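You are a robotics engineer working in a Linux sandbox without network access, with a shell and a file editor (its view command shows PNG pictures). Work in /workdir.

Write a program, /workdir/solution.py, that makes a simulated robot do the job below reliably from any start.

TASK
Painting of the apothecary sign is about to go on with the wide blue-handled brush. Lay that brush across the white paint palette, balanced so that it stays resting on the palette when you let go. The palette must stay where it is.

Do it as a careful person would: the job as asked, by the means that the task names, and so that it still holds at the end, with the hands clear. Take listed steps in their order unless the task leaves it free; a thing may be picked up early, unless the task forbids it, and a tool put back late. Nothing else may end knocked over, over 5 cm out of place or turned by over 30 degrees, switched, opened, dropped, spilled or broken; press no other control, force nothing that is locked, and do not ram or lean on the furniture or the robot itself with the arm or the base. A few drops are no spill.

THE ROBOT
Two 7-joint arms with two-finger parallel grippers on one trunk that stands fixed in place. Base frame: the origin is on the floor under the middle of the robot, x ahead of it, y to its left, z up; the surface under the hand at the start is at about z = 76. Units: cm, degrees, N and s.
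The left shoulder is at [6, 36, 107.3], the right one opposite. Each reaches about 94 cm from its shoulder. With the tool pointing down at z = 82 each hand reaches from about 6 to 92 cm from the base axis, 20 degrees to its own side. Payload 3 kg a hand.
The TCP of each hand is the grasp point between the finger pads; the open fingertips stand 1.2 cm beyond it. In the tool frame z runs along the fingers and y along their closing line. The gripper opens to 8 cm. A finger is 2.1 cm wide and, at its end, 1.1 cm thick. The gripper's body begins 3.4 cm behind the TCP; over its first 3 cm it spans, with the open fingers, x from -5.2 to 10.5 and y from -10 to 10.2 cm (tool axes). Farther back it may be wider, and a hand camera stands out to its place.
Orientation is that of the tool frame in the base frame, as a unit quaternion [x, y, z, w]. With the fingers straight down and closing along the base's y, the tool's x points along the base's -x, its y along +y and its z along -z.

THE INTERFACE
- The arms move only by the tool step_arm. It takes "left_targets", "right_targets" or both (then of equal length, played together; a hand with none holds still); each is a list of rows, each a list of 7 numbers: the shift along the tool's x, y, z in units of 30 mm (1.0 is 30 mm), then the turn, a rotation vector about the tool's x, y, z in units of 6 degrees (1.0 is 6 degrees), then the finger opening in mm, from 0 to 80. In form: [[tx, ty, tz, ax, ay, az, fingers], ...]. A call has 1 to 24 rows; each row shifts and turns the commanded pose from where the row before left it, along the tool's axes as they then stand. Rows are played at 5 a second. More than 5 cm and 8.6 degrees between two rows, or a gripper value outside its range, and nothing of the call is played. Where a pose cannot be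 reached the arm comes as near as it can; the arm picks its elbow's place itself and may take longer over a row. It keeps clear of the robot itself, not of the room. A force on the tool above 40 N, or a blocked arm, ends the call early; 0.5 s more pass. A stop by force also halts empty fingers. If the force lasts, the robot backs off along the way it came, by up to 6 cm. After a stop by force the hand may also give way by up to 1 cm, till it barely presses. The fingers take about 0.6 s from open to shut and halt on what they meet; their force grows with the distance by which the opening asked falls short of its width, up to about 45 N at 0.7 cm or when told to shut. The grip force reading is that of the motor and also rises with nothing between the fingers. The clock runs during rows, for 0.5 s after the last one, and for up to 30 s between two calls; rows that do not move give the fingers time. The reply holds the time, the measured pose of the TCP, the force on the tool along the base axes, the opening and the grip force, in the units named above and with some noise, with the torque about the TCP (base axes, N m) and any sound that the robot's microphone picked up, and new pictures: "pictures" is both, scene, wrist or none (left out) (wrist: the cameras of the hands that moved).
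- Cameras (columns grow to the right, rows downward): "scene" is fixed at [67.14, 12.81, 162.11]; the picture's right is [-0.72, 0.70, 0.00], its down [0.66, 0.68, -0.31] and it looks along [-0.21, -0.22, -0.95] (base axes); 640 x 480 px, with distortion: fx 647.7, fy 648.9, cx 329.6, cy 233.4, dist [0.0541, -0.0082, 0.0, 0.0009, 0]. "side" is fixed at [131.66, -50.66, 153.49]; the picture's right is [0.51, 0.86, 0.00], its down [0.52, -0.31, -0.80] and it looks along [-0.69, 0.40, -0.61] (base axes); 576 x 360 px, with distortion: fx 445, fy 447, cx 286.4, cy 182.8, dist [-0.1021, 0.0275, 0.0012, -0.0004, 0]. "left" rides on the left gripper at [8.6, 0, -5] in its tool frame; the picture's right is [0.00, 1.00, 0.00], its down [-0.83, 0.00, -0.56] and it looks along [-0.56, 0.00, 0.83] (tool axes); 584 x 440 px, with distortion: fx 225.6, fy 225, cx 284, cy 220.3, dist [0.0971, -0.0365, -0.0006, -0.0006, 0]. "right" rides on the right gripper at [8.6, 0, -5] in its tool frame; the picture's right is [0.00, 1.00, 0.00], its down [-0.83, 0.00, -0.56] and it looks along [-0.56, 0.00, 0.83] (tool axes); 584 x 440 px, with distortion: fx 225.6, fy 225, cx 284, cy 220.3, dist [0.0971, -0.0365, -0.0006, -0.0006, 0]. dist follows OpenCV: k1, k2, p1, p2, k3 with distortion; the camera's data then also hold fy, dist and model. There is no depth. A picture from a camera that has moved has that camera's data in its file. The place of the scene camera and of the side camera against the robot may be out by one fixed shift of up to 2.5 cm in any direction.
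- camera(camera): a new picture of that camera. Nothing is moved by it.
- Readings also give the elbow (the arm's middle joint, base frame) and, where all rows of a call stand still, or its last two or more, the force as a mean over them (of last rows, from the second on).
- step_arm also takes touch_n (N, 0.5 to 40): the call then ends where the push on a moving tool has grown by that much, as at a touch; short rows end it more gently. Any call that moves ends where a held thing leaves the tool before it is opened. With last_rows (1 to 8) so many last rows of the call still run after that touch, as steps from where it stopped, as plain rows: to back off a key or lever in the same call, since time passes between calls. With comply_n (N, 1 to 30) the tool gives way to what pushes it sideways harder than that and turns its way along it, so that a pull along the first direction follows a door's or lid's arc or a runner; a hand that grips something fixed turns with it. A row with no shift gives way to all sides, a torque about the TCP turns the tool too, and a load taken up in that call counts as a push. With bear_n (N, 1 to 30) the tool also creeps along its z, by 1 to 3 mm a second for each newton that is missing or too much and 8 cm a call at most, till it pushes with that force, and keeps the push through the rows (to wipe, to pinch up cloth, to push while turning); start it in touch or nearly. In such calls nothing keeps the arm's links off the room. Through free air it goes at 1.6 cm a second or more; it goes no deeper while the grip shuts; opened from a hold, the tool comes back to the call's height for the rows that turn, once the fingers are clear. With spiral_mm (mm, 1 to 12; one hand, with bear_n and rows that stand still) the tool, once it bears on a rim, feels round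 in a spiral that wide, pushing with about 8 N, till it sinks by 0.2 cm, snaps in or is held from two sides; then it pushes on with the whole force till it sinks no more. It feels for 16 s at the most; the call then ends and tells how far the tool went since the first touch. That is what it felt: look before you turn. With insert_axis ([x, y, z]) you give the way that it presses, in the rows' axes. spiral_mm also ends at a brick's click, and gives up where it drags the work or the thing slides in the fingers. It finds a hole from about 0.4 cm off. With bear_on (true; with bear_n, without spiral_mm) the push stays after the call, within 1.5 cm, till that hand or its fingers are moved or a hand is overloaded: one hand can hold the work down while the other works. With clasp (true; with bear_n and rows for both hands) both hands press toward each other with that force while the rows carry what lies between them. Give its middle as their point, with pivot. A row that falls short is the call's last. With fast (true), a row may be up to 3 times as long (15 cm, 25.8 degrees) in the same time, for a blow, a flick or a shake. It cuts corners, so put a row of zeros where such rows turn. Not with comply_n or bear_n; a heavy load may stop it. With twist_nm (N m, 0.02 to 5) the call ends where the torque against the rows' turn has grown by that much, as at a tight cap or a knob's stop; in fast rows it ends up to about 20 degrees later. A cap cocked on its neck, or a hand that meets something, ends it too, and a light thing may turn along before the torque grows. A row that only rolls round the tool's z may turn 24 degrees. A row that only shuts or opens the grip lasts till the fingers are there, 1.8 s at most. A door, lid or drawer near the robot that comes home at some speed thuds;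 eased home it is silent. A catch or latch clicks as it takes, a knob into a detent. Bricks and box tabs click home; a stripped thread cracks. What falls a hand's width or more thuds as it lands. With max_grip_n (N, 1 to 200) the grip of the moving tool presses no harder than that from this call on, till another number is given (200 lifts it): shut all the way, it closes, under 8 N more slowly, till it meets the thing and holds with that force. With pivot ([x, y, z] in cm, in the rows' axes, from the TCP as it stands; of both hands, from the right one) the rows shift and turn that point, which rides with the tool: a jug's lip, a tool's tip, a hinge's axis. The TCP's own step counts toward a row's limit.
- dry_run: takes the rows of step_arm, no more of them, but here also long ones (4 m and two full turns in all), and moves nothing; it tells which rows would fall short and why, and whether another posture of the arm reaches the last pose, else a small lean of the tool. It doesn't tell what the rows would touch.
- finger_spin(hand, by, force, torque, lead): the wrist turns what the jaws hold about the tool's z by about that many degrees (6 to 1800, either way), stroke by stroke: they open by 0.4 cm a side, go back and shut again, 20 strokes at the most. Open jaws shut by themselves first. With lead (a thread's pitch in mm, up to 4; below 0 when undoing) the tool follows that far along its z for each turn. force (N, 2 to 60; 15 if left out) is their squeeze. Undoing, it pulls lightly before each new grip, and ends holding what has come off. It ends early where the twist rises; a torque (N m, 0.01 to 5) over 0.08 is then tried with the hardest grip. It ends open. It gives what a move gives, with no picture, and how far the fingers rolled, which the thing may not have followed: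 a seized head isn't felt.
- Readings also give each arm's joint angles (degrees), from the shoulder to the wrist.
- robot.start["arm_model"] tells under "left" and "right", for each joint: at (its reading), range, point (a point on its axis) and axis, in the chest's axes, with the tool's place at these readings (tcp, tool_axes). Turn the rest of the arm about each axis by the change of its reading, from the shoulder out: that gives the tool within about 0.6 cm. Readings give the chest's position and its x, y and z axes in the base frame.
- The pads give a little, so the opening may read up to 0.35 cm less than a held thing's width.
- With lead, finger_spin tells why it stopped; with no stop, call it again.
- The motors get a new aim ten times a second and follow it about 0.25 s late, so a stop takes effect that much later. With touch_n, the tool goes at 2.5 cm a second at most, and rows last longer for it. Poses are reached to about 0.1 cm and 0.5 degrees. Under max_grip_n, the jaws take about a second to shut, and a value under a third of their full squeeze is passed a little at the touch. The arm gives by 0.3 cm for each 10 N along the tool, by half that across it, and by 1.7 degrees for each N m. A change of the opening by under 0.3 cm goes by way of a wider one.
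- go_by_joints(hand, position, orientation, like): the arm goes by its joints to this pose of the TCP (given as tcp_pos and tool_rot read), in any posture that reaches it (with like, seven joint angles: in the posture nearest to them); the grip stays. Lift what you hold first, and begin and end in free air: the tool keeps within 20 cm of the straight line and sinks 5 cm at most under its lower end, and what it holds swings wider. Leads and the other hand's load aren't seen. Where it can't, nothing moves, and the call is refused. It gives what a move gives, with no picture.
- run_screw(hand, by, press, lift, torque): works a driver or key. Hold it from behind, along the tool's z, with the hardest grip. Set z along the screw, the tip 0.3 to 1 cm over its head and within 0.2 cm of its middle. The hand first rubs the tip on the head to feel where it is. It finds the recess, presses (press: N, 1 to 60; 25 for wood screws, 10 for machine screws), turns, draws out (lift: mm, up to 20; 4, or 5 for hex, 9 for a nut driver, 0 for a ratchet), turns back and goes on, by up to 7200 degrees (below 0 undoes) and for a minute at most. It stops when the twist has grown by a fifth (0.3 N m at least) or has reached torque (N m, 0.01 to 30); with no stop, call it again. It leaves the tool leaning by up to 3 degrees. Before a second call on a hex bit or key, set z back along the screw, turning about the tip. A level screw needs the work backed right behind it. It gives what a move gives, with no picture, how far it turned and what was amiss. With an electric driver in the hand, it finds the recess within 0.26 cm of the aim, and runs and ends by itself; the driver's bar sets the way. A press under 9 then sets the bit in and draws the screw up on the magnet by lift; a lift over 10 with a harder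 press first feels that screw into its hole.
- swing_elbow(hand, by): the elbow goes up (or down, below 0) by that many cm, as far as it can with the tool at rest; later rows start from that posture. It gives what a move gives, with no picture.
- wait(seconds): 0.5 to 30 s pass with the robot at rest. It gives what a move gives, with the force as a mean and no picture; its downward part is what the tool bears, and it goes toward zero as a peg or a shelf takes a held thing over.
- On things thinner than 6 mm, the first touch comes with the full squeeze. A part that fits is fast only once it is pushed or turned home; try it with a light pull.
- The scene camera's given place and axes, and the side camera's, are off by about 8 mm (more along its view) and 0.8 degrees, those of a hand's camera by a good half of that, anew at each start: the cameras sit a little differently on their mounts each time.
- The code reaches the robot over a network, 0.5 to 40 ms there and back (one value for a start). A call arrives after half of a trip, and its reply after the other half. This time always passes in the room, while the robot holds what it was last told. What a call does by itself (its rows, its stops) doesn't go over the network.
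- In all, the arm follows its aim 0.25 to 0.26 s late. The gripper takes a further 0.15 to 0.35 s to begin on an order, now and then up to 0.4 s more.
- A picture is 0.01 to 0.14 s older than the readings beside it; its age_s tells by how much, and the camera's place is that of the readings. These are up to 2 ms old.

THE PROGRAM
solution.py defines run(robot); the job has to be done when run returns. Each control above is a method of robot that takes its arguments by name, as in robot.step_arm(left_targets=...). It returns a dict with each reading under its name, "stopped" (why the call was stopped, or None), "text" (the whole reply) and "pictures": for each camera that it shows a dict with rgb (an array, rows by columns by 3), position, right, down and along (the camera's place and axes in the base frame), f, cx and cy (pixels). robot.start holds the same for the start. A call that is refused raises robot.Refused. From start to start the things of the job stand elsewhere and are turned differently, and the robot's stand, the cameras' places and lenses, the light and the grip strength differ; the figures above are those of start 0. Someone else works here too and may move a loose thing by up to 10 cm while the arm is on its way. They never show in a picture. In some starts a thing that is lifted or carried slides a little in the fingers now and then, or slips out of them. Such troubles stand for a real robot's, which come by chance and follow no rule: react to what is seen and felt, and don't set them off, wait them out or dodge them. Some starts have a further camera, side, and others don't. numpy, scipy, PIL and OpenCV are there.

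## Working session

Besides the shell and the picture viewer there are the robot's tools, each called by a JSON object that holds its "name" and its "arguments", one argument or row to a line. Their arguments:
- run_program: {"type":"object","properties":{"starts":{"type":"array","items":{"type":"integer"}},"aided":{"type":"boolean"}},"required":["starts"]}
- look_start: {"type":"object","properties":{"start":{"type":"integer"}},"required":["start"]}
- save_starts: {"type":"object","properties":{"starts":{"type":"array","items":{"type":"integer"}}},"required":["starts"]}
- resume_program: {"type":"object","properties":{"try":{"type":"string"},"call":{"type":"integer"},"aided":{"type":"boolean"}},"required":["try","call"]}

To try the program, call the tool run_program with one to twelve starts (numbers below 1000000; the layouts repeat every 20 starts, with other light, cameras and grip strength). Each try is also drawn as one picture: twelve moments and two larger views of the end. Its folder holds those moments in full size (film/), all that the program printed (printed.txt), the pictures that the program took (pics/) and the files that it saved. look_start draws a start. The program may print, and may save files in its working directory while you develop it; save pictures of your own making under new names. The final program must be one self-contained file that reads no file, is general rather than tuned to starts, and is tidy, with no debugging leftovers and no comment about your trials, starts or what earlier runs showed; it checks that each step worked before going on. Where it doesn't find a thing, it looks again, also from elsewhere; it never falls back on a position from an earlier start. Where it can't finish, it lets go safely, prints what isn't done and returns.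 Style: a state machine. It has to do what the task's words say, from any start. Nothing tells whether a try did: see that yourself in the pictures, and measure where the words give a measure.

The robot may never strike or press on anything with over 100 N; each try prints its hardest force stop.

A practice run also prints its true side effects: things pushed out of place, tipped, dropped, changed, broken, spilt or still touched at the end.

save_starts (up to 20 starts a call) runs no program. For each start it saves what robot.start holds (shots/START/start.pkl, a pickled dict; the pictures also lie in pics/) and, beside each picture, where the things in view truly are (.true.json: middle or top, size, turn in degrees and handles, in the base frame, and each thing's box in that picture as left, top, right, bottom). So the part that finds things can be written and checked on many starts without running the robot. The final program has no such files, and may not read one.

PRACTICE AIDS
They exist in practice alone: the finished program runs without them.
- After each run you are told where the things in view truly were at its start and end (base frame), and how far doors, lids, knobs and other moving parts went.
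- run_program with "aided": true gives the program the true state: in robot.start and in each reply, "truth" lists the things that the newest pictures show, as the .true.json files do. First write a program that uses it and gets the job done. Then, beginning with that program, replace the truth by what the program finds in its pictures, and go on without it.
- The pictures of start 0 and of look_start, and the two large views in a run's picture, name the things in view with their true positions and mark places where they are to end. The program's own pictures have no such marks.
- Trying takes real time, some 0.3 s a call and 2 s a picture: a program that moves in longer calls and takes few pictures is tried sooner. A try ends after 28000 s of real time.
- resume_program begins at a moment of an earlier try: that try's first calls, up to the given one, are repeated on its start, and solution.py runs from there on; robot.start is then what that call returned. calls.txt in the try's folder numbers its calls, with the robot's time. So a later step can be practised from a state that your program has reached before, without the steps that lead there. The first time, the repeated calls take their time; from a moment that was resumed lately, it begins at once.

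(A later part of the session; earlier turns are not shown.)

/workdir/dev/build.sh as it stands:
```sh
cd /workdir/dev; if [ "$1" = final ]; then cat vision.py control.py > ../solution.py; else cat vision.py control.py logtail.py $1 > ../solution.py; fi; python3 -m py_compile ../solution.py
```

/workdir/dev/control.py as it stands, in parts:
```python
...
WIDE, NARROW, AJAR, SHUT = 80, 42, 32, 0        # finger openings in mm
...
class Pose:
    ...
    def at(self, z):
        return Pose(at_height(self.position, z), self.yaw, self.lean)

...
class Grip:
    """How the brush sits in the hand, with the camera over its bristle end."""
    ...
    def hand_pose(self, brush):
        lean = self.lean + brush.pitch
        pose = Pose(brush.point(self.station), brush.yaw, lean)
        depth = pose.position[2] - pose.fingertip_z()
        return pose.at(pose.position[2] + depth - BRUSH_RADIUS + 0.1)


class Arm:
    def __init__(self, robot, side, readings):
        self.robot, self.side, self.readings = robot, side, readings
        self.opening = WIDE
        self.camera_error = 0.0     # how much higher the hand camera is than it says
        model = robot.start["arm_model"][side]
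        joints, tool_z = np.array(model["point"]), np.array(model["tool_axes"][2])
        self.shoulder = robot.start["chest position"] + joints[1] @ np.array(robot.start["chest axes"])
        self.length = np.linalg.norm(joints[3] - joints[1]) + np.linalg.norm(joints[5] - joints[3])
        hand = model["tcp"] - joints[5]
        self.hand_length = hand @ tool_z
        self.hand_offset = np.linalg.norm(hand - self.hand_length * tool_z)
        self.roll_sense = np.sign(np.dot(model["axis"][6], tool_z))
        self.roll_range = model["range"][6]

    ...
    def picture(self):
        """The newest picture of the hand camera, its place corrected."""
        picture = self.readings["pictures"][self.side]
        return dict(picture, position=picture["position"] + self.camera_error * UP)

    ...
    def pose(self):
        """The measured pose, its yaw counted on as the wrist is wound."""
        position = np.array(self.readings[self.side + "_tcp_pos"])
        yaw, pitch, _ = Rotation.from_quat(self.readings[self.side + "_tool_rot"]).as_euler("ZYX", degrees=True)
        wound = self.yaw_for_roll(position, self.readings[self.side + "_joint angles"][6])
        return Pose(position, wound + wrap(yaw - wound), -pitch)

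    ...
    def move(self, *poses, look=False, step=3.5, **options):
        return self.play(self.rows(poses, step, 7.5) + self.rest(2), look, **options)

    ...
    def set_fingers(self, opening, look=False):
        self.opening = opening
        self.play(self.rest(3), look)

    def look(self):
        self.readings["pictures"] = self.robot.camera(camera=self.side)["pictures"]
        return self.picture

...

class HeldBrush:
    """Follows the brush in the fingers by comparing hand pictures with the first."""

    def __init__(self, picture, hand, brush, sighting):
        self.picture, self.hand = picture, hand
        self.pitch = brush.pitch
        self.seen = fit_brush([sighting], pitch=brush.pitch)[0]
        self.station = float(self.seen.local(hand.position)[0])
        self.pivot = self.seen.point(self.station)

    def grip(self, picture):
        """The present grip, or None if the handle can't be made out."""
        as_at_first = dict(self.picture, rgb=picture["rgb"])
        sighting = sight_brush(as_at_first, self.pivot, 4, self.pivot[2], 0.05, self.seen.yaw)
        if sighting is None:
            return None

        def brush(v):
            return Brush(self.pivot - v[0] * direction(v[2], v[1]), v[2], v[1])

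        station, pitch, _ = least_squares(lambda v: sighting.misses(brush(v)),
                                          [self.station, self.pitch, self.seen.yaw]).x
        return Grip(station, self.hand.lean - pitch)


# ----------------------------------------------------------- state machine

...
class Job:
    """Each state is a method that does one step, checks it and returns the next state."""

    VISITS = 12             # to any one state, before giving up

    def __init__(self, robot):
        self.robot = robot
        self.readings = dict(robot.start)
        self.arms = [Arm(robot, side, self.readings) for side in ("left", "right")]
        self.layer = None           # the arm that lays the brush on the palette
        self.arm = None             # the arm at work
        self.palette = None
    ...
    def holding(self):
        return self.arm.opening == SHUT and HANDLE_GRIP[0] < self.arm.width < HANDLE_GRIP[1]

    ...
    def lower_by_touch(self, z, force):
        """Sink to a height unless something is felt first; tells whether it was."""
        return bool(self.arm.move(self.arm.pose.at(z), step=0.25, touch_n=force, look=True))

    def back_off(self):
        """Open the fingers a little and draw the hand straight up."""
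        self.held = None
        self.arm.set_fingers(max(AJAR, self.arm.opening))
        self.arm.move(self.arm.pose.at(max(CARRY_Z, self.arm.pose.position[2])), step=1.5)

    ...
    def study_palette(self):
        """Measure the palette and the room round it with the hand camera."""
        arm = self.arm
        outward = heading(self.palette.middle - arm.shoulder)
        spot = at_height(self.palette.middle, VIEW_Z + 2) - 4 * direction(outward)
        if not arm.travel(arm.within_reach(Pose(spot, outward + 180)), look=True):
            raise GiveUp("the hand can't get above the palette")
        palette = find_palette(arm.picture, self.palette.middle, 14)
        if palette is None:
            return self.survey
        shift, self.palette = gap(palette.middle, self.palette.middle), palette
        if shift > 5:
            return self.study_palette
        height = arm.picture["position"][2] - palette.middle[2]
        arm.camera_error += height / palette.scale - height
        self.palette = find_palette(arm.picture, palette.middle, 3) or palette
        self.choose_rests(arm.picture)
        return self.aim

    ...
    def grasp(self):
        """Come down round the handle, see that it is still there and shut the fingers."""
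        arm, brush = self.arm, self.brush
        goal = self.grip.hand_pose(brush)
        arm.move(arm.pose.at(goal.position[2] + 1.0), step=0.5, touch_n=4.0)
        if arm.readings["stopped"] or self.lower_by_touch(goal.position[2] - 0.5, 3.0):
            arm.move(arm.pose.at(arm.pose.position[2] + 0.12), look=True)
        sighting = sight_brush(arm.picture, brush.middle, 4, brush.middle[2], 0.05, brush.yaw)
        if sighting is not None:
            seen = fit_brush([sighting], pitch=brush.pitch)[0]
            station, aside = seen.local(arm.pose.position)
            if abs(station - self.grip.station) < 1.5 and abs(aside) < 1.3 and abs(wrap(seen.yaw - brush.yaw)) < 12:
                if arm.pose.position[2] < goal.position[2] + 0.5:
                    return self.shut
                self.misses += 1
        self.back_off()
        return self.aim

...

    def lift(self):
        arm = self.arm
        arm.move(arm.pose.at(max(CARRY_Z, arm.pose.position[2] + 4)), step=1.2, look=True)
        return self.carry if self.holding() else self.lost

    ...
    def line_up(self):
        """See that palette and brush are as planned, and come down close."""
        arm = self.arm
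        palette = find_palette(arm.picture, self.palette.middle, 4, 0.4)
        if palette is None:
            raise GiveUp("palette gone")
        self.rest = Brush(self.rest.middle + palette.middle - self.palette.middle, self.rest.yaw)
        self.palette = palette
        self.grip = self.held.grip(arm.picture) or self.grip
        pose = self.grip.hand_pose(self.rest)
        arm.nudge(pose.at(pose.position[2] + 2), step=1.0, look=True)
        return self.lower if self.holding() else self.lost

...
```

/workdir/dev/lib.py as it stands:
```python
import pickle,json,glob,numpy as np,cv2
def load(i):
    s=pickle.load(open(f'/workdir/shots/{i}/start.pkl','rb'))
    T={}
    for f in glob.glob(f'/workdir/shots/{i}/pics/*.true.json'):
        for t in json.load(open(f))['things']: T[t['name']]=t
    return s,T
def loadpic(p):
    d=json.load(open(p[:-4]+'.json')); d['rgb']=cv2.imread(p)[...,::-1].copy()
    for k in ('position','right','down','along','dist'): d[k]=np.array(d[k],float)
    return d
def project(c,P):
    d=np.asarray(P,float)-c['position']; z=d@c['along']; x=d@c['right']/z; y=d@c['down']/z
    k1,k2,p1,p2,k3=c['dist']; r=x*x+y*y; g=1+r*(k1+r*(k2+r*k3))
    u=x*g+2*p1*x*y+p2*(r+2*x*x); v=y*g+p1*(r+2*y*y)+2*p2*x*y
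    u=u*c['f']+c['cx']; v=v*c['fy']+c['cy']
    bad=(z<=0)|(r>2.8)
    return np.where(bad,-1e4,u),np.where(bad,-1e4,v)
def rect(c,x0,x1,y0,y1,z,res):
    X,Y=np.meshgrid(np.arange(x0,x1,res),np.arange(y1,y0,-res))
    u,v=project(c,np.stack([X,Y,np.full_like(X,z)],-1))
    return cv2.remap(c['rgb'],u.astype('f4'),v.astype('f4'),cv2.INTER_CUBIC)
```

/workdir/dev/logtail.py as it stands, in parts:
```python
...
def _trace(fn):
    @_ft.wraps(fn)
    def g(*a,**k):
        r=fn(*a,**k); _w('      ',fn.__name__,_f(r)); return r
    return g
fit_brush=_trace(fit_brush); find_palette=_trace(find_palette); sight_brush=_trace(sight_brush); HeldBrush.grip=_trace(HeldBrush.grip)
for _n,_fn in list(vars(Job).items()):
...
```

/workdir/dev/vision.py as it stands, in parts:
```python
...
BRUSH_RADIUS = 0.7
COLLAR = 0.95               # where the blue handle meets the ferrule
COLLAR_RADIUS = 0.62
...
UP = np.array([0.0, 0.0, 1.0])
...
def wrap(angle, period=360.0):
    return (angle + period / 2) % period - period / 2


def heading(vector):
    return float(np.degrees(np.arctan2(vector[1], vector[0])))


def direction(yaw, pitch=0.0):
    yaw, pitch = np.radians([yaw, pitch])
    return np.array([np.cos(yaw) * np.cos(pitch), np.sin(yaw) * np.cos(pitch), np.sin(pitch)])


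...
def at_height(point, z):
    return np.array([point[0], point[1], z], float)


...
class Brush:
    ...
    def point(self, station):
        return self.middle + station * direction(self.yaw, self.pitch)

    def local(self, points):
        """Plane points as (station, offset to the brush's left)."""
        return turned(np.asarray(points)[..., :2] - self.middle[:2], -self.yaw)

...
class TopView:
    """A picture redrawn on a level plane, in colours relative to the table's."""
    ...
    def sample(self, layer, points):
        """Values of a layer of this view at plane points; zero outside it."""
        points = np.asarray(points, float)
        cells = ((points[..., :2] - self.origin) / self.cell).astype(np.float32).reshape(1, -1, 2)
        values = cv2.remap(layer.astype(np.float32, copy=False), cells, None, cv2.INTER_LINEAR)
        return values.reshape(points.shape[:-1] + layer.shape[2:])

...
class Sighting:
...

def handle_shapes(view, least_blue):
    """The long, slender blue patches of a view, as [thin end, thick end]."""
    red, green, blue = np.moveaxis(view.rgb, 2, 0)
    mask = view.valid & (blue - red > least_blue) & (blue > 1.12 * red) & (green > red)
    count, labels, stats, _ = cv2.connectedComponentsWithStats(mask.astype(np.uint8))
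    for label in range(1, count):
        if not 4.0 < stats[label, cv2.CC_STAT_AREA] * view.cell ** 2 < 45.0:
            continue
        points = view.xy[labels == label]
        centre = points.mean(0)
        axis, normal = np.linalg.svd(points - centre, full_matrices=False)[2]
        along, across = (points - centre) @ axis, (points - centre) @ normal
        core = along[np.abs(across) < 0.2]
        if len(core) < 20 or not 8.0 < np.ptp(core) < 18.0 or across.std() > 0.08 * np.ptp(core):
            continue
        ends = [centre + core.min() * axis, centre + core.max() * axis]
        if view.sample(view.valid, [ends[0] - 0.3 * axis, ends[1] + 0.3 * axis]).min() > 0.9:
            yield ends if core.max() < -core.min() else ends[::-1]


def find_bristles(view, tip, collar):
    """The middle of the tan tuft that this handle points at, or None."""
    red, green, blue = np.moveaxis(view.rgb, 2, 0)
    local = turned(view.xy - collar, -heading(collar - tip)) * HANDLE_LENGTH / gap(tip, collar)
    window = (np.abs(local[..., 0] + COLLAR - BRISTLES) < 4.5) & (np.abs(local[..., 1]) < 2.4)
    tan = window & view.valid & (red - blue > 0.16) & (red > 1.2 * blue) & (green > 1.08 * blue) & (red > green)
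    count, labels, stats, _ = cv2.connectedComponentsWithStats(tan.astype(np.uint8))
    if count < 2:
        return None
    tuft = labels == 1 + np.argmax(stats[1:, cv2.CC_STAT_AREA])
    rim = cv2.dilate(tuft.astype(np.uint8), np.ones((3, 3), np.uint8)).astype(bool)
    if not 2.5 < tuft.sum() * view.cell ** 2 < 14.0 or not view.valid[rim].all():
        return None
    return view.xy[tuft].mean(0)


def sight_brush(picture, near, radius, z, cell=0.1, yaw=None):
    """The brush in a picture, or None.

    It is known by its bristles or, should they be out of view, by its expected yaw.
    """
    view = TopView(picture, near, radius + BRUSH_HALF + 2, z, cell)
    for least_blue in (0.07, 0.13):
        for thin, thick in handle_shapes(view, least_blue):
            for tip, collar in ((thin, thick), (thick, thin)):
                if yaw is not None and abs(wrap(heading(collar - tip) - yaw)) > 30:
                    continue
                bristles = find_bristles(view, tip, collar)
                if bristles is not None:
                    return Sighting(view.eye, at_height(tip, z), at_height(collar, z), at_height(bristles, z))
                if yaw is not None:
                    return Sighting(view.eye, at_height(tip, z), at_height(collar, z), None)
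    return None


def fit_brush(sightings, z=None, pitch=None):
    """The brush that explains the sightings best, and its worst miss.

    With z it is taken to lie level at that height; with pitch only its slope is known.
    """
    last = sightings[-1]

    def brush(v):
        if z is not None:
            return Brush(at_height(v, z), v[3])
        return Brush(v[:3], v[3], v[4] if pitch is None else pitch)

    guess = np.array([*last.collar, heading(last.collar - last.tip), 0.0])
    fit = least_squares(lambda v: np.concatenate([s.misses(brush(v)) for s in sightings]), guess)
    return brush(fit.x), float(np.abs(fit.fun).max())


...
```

```bash
cd /workdir; sed -n 4,34p runs/006_start4/log.txt | cut -c1-150; echo; grep -A22 -m1 'STATE aim' runs/006_start29/log.txt | cut -c1-150; for i in 26 27 28; do echo == $i;  grep -B3 -m1 -i 'above\|40 N\|overload' runs/006_start$i/log.txt | cut -c1-250; grep -c stopped runs/006_start$i/log.txt; done
```

```text
  #2 4.5 l [53.95, 18.32, 105.91] q7 19.8 w 8.0 0.1 fz 0.2   
  #4 7.3 l [44.15, 41.99, 105.96] q7 -4.1 w 8.0 0.1 fz -0.3   
STATE locate_brush None None
  #5 camera {'camera': 'scene'} | B [53.3, -2.0, 76.7] 175.0 0 ft[76.0, 77.4]
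       sight_brush Sight(L11.4 b1)
       fit_brush Brush(51.6 -2.3 76.7 y176 p0.0) 0.04
STATE study_palette None None
  #7 10.2 r [68.89, -10.33, 97.99] q7 2.9 w 7.99 0.1 fz 0.9 | B [53.3, -2.0, 76.7] 175.0 0 ft[76.0, 77.4] in tool [11.3 13.6 21.2]  
       find_palette Pal(74.3 -8.8 y-35 s1.050)
       find_palette Pal(73.6 -9.0 y-35 s0.998)
STATE aim None None
  #9 15.0 r [47.55, -11.23, 96.02] q7 34.0 w 7.99 0.1 fz 0.3 | B [53.3, -2.0, 76.7] 175.0 0 ft[76.0, 77.4] in tool [-5.1  9.5 19.4]  
       sight_brush Sight(L10.8 b1)
       fit_brush Brush(52.8 -2.0 76.7 y176 p0.0) 0.09
  #10 17.3 r [50.72, -1.78, 85.64] q7 47.1 w 7.99 0.1 fz 0.2 | B [53.3, -2.0, 76.7] 175.0 0 ft[76.0, 77.4] in tool [-2.6  0.   8.9]  
       sight_brush Sight(L10.5 b1)
       fit_brush Brush(52.8 -2.0 76.5 y176 p0.5) 0.05
       fit_brush Brush(52.8 -2.0 76.7 y175 p0.0) 0.12
  #12 18.8 r [53.79, -2.16, 81.14] q7 45.7 w 4.2 0.1 fz 0.7   
STATE grasp Grip(-1.00 l0.0) None
  #13 21.0 r [53.91, -2.19, 78.33] q7 46.4 w 4.2 0.0 fz 0.2   
  #14 23.0 r [53.93, -2.17, 77.21] q7 46.4 w 4.2 0.1 fz 0.4 | B [53.3, -2.0, 76.7] 175.0 0 ft[76.0, 77.4] in tool [0.6 0.1 0.5] stopped in row 7 (righ
  #15 24.2 r [53.92, -2.17, 77.35] q7 46.4 w 4.2 0.2 fz 0.3 | B [53.3, -2.0, 76.7] 175.0 0 ft[76.0, 77.4] in tool [0.6 0.1 0.6]  
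       sight_brush None
STATE back_off Grip(-1.00 l0.0) None
  #16 25.8 r [53.92, -2.17, 77.35] q7 46.4 w 4.2 0.0 fz 0.1   
  #17 27.8 r [54.05, -2.23, 84.53] q7 44.6 w 4.2 0.1 fz 0.3   
STATE aim Grip(-1.00 l0.0) None
  #18 29.5 r [53.94, -2.16, 96.01] q7 42.2 w 8.0 0.1 fz -0.8   
  #20 31.3 r [48.52, -10.54, 96.02] q7 35.8 w 8.0 0.1 fz 0.6 | B [53.3, -2.0, 76.7] 175.0 0 ft[76.0, 77.4] in tool [-4.   8.9 19.3]  
       sight_brush Sight(L10.9 b1)

STATE aim None None
  #9 16.1 r [49.31, 2.2, 95.79] q7 -57.2 w 8.04 0.1 fz -0.2 | B [59.0, 4.0, 76.7] -74.0 0 ft[76.0, 77.4] in tool [ 0.8 -9.8 19.1]  
       sight_brush Sight(L11.0 b1)
       fit_brush Brush(59.5 4.0 76.7 y-74 p0.0) 0.09
  #10 18.1 r [59.91, 1.78, 85.54] q7 -59.6 w 8.04 0.1 fz -0.4 | B [59.0, 4.0, 76.7] -74.0 0 ft[76.0, 77.4] in tool [-2.3  0.3  8.9]  
       sight_brush Sight(L10.7 b1)
       fit_brush Brush(59.6 4.0 76.5 y-74 p-0.1) 0.06
       fit_brush Brush(59.6 3.9 76.7 y-74 p0.0) 0.06
  #12 19.9 r [58.64, 6.93, 81.45] q7 -47.2 w 4.2 0.0 fz -0.5   
STATE grasp Grip(-3.00 l12.0) None
  #13 22.0 r [58.72, 6.87, 78.58] q7 -46.8 w 4.2 0.1 fz -0.8   
  #14 24.0 r [58.74, 6.99, 77.39] q7 -46.2 w 4.2 0.0 fz 0.0 | B [59.0, 4.0, 76.7] -74.0 0 ft[76.0, 77.4] in tool [2.7 0.6 1.3] stopped in row 7 (right
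  #15 25.1 r [58.72, 6.98, 77.49] q7 -46.2 w 4.2 0.1 fz -0.1 | B [59.0, 4.0, 76.7] -74.0 0 ft[76.0, 77.4] in tool [2.7 0.5 1.4]  
       sight_brush None
STATE back_off Grip(-3.00 l12.0) None
  #16 26.3 r [58.73, 6.98, 77.49] q7 -46.2 w 4.2 0.1 fz 0.2   
  #17 28.2 r [58.83, 6.94, 84.54] q7 -48.6 w 4.2 0.1 fz 0.4   
STATE aim Grip(-3.00 l12.0) None
  #18 29.9 r [58.86, 7.0, 96.03] q7 -52.2 w 8.0 0.1 fz -0.1   
  #20 31.8 r [51.78, -2.02, 95.93] q7 -64.4 w 8.0 0.1 fz -0.3 | B [59.0, 4.0, 76.7] -74.0 0 ft[76.0, 77.4] in tool [-3.8 -8.5 19.3]  
       sight_brush Sight(L10.9 b1)
       fit_brush Brush(59.5 4.0 76.7 y-74 p0.0) 0.07
  #21 33.7 r [60.01, 2.01, 85.35] q7 -61.3 w 8.0 0.1 fz 0.3 | B [59.0, 4.0, 76.7] -74.0 0 ft[76.0, 77.4] in tool [-2.1  0.4  8.7]  
== 26
  #35 55.9 r [47.87, -7.53, 81.34] q7 -186.1 w 4.2 0.2 fz -0.7   
STATE grasp Grip(-1.00 l0.0) None
  #36 58.3 r [47.91, -7.53, 78.25] q7 -182.6 w 4.2 0.0 fz 0.3   
  #37 59.9 r [47.88, -7.52, 77.22] q7 -181.5 w 4.2 0.0 fz -0.2 | B [48.6, -6.8, 76.7] 65.0 0 ft[76.0, 77.4] in tool [1.  0.4 0.5] stopped in row 6 (right hand): the force on the tool passed its limit at 40 N (the readings are from after the 
12
== 27
  #25 39.7 r [60.36, 7.01, 81.34] q7 -163.2 w 4.21 0.1 fz 0.2   
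STATE grasp Grip(-3.00 l0.0) None
  #26 42.0 r [60.46, 6.98, 78.22] q7 -162.8 w 4.21 0.0 fz 1.0   
  #27 43.6 r [60.49, 7.05, 77.2] q7 -162.6 w 4.21 0.0 fz 0.3 | B [62.4, 9.0, 76.7] 42.0 0 ft[76.0, 77.4] in tool [ 2.7 -0.2  0.5] stopped in row 6 (right hand): the force on the tool passed its limit at 40 N (the readings are from after the 
12
== 28
  #46 69.8 r [54.06, -4.58, 81.42] q7 -136.3 w 4.21 0.1 fz -0.6   
STATE grasp Grip(-1.00 l0.0) None
  #47 72.1 r [53.96, -4.46, 78.25] q7 -134.2 w 4.21 0.0 fz -0.3   
  #48 73.9 r [53.87, -4.53, 77.19] q7 -133.5 w 4.21 0.1 fz 0.6 | B [55.4, -3.8, 76.7] 11.0 0 ft[76.0, 77.4] in tool [ 1.6 -0.4  0.5] stopped in row 7 (right hand): the force on the tool passed its limit at 40 N (the readings are from after the 
12
```

```bash
cd /workdir/dev; cat > rl.py <<'E'
from lib import *
import os
def runpics(d):
    "pictures of a logged run: list of (call number, camera, picture, truth)"
    meta=pickle.load(open(d+'/pics.pkl','rb')); out=[]; used={}
    files={c:sorted(glob.glob(f'{d}/pics/*_{c}.png'))[1:] for c in ('scene','side','left','right')}
    for n,cams,b in meta:
        for c,m in cams.items():
            k=used.get(c,0); used[c]=k+1
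            if k<len(files[c]): out.append((n,c,dict(m,rgb=cv2.imread(files[c][k])[...,::-1].copy()),b))
    return out
E
cat > m2.py <<'E'
from rl import *; from vision import *
rows=[]
for d,n in (('006_start4',15),('006_start29',15),('006_start27',28)):
    n,c,pic,b=[p for p in runpics('../runs/'+d) if p[0]==n][0]
    v=TopView(pic,b['centre'],16.5,76.7,0.05); r,g,bl=np.moveaxis(v.rgb,2,0)
    mask=v.valid&(bl-r>0.07)&(bl>1.12*r)&(g>r)
    A=np.clip(v.rgb*130,0,255).astype('u1')[...,::-1].copy(); A[mask]=A[mask]//2+np.array([0,0,127],'u1'); A[~v.valid]//=3
    rows.append(np.vstack([pic['rgb'][...,::-1],cv2.resize(A,(584,584))[::-1]]))
    print(list(handle_shapes(v,0.07)),list(handle_shapes(v,0.13)))
cv2.imwrite('a.png',cv2.resize(np.hstack(rows),None,fx=.75,fy=.75))
E
python3 m2.py
```

```text
[[array([63.90981029, -2.94258033]), array([54.63216541, -2.09528338])]] [[array([63.31366161, -2.90215929]), array([54.6590186, -2.1024042])]]
[] [[array([57.03882985, 12.70465343]), array([59.41999288,  4.24155725])]]
[] []
```

View /workdir/dev/a.png

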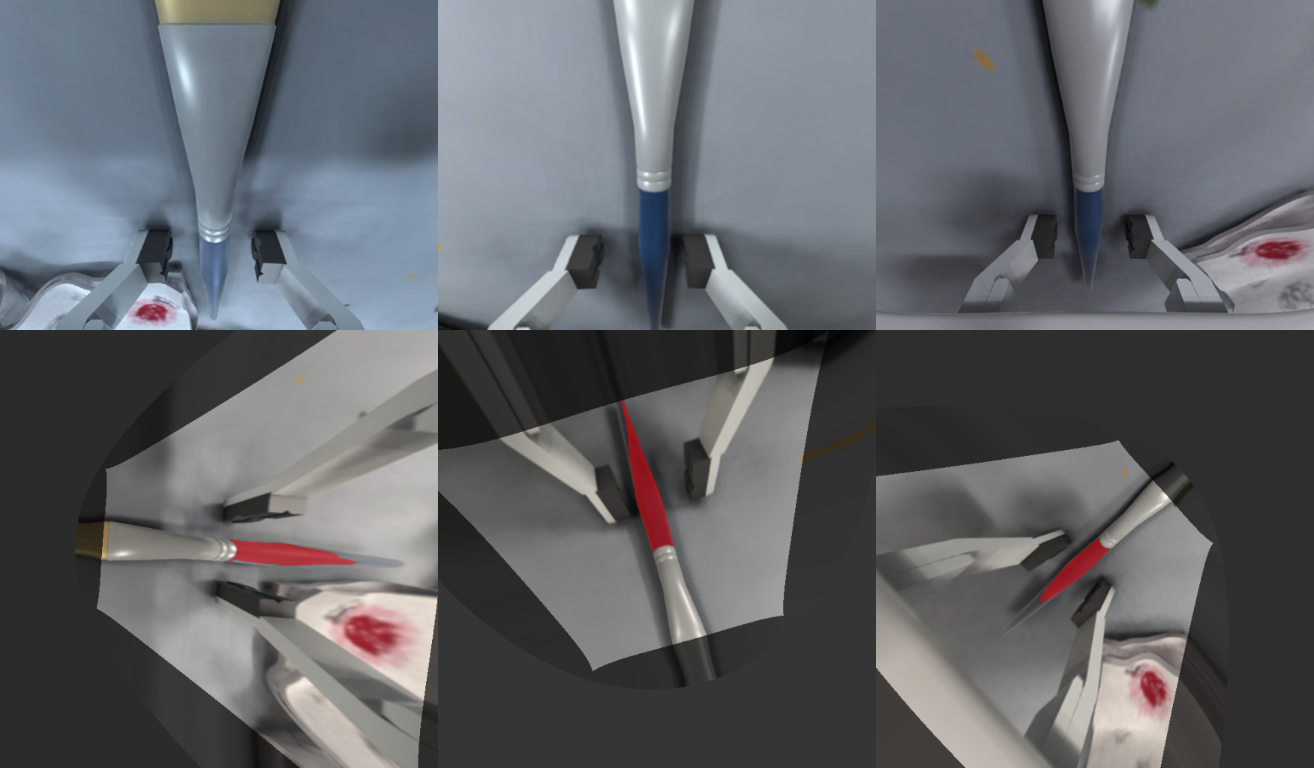

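```bash
cd /workdir/dev; python3 - <<'E'
s=open('vision.py').read()
a=s.index('def handle_shapes'); b=s.index('def find_bristles')
s=s[:a]+'''def blue_bars(view, least_blue, shortest):
    """The long, slender blue patches of a view, as (thin end, thick end)."""
    red, green, blue = np.moveaxis(view.rgb, 2, 0)
    mask = view.valid & (blue - red > least_blue) & (blue > 1.12 * red) & (green > red)
    count, labels, stats, _ = cv2.connectedComponentsWithStats(mask.astype(np.uint8))
    for label in range(1, count):
        if not 2.5 < stats[label, cv2.CC_STAT_AREA] * view.cell ** 2 < 45.0:
            continue
        points = view.xy[labels == label]
        centre = points.mean(0)
        axis, normal = np.linalg.svd(points - centre, full_matrices=False)[2]
        along, across = (points - centre) @ axis, (points - centre) @ normal
        core = along[np.abs(across) < 0.2]
        if len(core) > 20 and shortest < np.ptp(core) < 18.0 and across.std() < min(0.9, 0.13 * np.ptp(core)):
            ends = centre + core.min() * axis, centre + core.max() * axis
            yield ends if core.max() < -core.min() else ends[::-1]


'''+s[b:]
s=s.replace('''        for thin, thick in handle_shapes(view, least_blue):
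''','''        for thin, thick in blue_bars(view, least_blue, 8.0):
            beyond = 0.03 * (thick - thin)
            if view.sample(view.valid, [thin - beyond, thick + beyond]).min() < 0.9:
                continue
''')
s=s.replace('''def fit_brush(''','''def track_brush(picture, expected):
    """From close by, where the far end fades, the brush by its collar alone, or None.

    It keeps the height and pitch of the expected brush.
    """
    z = expected.point(COLLAR)[2] + COLLAR_RADIUS
    view = TopView(picture, expected.middle, 8, z, 0.05)
    for least_blue in (0.07, 0.04, 0.13):
        for ends in blue_bars(view, least_blue, 3.0):
            back, collar = sorted(ends, key=lambda end: expected.local(end)[0])
            yaw = expected.yaw + wrap(heading(collar - back) - expected.yaw)
            if abs(yaw - expected.yaw) < 25 and abs(expected.local(collar)[1]) < 3:
                middle = collar - COLLAR * direction(yaw)[:2]
                return Brush(at_height(middle, expected.middle[2]), yaw, expected.pitch)
    return None


def fit_brush(''')
s=s.replace("def fit_brush(sightings, z=None, pitch=None)","def fit_brush(sightings, z=None)").replace("With z it is taken to lie level at that height; with pitch only its slope is known.","With z it is taken to lie level at that height.").replace('''        if z is not None:
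            return Brush(at_height(v, z), v[3])
        return Brush(v[:3], v[3], v[4] if pitch is None else pitch)
''','''        return Brush(v[:3], v[3], v[4]) if z is None else Brush(at_height(v, z), v[3])
''')
open('vision.py','w').write(s)

s=open('control.py').read()
s=s.replace('picture["position"] + self.camera_error * UP)','picture["position"] - self.camera_error * picture["along"])').replace("how much higher the hand camera is than it says","how much farther back the hand camera sits than it says")
s=s.replace("arm.camera_error += height / palette.scale - height",'arm.camera_error += (height - height / palette.scale) / arm.picture["along"][2]')
a=s.index('class HeldBrush'); b=s.index('# ----------------------------------------------------------- state')
s=s[:a]+'''class HeldBrush:
    """Follows the brush in the fingers by comparing hand pictures with the first."""

    def __init__(self, picture, hand, seen):
        self.picture, self.hand, self.seen = picture, hand, seen

    def grip(self, picture):
        """The present grip, or None if the handle can't be made out."""
        seen = track_brush(dict(self.picture, rgb=picture["rgb"]), self.seen)
        if seen is None:
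            return None
        return Grip(float(seen.local(self.hand.position)[0]), self.hand.lean - seen.pitch)


'''+s[b:]
a=s.index('''        arm.move(arm.pose.at(goal.position[2] + 1.0), step=0.5'''); b=s.index('    def lift')
s=s[:a]+'''        if not arm.move(arm.pose.at(goal.position[2] + 0.6), step=0.3, touch_n=3.0):
            self.lower_by_touch(goal.position[2], 3.0)
        seen = track_brush(arm.look(), brush)
        if seen is not None:
            station, aside = seen.local(arm.pose.position)
            if abs(station - self.grip.station) < 1.5 and abs(aside) < 1.3 and abs(seen.yaw - brush.yaw) < 12:
                if arm.pose.position[2] < goal.position[2] + 0.4:
                    return self.shut
                self.misses += 1
        self.back_off()
        return self.aim

    def shut(self):
        """Close on the handle and note how it sits in the fingers."""
        arm = self.arm
        arm.set_fingers(SHUT, look=True)
        seen = track_brush(arm.picture, self.brush)
        if not self.holding() or seen is None:
            self.misses += 1
            self.back_off()
            return self.aim
        self.held = HeldBrush(arm.picture, arm.pose, seen)
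        return self.lift

'''+s[b:]
s=s.replace("step=0.25, touch_n=force, look=True","step=0.08, touch_n=force, look=True").replace("pose.at(pose.position[2] + 2), step=1.0","pose.at(pose.position[2] + 1.2), step=0.8").replace("depth - BRUSH_RADIUS + 0.1","depth - BRUSH_RADIUS + 0.15")
s=s.replace("VISITS = 12 ","VISITS = 6 ")
open('control.py','w').write(s)
s=open('logtail.py').read()
s=s.replace("fit_brush=_trace(fit_brush);","fit_brush=_trace(fit_brush); track_brush=_trace(track_brush);")
open('logtail.py','w').write(s)
E
sh build.sh; cat > m3.py <<'E'
from rl import *; from vision import *
for d in sorted(glob.glob('../runs/006*')):
    k=0
    for n,c,pic,b in runpics(d):
        if c=='right' and pic['position'][2]-b['centre'][2]<8.5 and b['centre'][2]<77 and k<2:
            k+=1; B=Brush(np.array(b['centre']),b['yaw']); r=track_brush(pic,B)
            print(d[-8:],n,r and (B.local(r.middle).round(2),round(r.yaw-B.yaw,1)), round(pic['f']))
E
python3 m3.py; grep -h 'in tool\|STATE l\|STATE c\|Grip(-[0-9.]* l[-0-9.]*)$' ../runs/006_start25/log.txt | tail -22 | cut -c1-150
```

```text
_start22 15 (array([2.11, 1.2 ]), 8.4) 226
_start22 16 (array([1.96, 1.12]), 7.6) 226
_start23 14 (array([1.08, 0.05]), 0.3) 226
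_start23 15 (array([1.08, 0.04]), 0.1) 226
_start25 14 (array([-0.32,  0.6 ]), -1.3) 226
_start25 15 (array([-0.3 ,  0.59]), -1.0) 226
_start26 15 (array([-0.41,  0.01]), -2.5) 226
_start26 16 (array([-0.34,  0.01]), -2.5) 226
_start27 16 (array([ 0.2 , -0.17]), -0.1) 226
_start27 17 (array([ 0.2 , -0.17]), -0.1) 226
_start28 15 (array([ 0.09, -0.49]), -0.5) 226
_start28 16 (array([ 0.05, -0.48]), -0.3) 226
_start29 14 (array([-0.68,  0.45]), -0.2) 226
_start29 15 (array([-0.66,  0.46]), -0.2) 226
6_start4 14 (array([-1.29,  0.01]), -0.1) 226
6_start4 15 (array([-1.27,  0.01]), -0.2) 226
  #107 158.6 r [56.61, -7.1, 77.3] q7 -66.6 w 4.16 0.0 fz -0.5 | B [55.8, -6.6, 76.7] -68.0 0 ft[76.0, 77.4] in tool [-0.8  0.6  0.6]  
  #112 165.2 r [49.31, -13.55, 96.02] q7 -84.6 w 7.97 0.1 fz -0.2 | B [55.8, -6.6, 76.7] -68.0 0 ft[76.0, 77.4] in tool [-4.1 -8.6 19.3]  
  #113 167.1 r [57.27, -8.82, 85.43] q7 -72.7 w 7.97 0.1 fz -1.2 | B [55.8, -6.6, 76.7] -68.0 0 ft[76.0, 77.4] in tool [-2.6  0.5  8.7]  
  #117 172.8 r [56.53, -7.0, 77.22] q7 -66.3 w 4.17 0.1 fz 0.0 | B [55.8, -6.6, 76.7] -68.0 0 ft[76.0, 77.4] in tool [-0.6  0.5  0.5] stopped in row 7
  #118 173.9 r [56.55, -7.0, 77.3] q7 -66.3 w 4.17 0.0 fz -0.2 | B [55.8, -6.6, 76.7] -68.0 0 ft[76.0, 77.4] in tool [-0.6  0.6  0.6]  
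  #123 180.5 r [49.48, -13.58, 95.91] q7 -84.7 w 7.98 0.0 fz 0.3 | B [55.8, -6.6, 76.7] -68.0 0 ft[76.0, 77.4] in tool [-4.2 -8.4 19.2]  
  #124 182.6 r [57.27, -8.72, 85.49] q7 -72.5 w 7.98 0.0 fz 0.2 | B [55.8, -6.6, 76.7] -68.0 0 ft[76.0, 77.4] in tool [-2.5  0.5  8.8]  
  #128 188.3 r [55.82, -5.32, 77.2] q7 -64.2 w 4.16 0.4 fz -1.1 | B [55.8, -6.6, 76.7] -68.0 0 ft[76.0, 77.4] in tool [1.2 0.5 0.5] stopped in row 7 (
  #129 189.4 r [55.83, -5.32, 77.28] q7 -64.2 w 4.16 0.0 fz -0.1 | B [55.8, -6.6, 76.7] -68.0 0 ft[76.0, 77.4] in tool [1.2 0.5 0.6]  
  #130 191.4 r [55.83, -5.32, 77.28] q7 -64.2 w 1.28 42.1 fz -0.6 | B [56.2, -6.4, 76.7] -69.0 6 ft[75.8, 77.6] in tool [1.1 0.1 0.6]  
STATE lift Grip(-2.00 l0.0) None
  #131 194.0 r [55.76, -5.27, 84.47] q7 -67.4 w 1.28 41.8 fz 0.5 | B [56.2, -6.4, 83.9] -69.0 6 ft[83.0, 84.8] in tool [1.2 0.  0.6]  
STATE carry Grip(-2.00 l0.0) None
  #133 196.9 r [77.31, -8.32, 84.52] q7 -109.8 w 1.22 41.8 fz -1.0 | B [78.2, -9.1, 83.9] -39.0 23 ft[82.6, 85.2] in tool [1.2 0.  0.6]  
STATE line_up Grip(-2.00 l0.0) Brush(78.8 -9.7 77.9 y-39 p0.0)
       grip Grip(-0.23 l-4.0)
  #134 199.8 r [80.0, -8.86, 80.57] q7 -116.0 w 1.22 41.8 fz -0.1 | B [80.9, -9.6, 79.9] -39.0 23 ft[78.0, 81.7] in tool [1.2 0.  0.6]  
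STATE lower Grip(-0.23 l-4.0) Brush(80.2 -8.9 77.9 y-39 p0.0)
  #135 202.6 r [80.08, -8.76, 78.73] q7 -116.5 w 1.22 41.5 fz 0.0 | B [81.0, -9.5, 78.1] -39.0 20 ft[76.6, 79.5] in tool [ 1.2 -0.   0.5] stopped in r
STATE check Grip(1.64 l-16.9) Brush(80.2 -8.9 77.9 y-39 p0.0)
  #138 207.5 r [79.98, -8.81, 84.5] q7 -115.7 w 7.99 0.2 fz 0.3 | B [81.1, -9.3, 77.9] -39.0 36 ft[76.5, 79.3] in tool [ 1.7 -0.3  6.5]  
  #139 209.3 r [76.41, -13.52, 93.58] q7 -115.7 w 7.99 0.1 fz 0.3 | B [81.1, -9.3, 77.9] -39.0 36 ft[76.5, 79.3] in tool [ 2.2 -6.2 15.6]  
```

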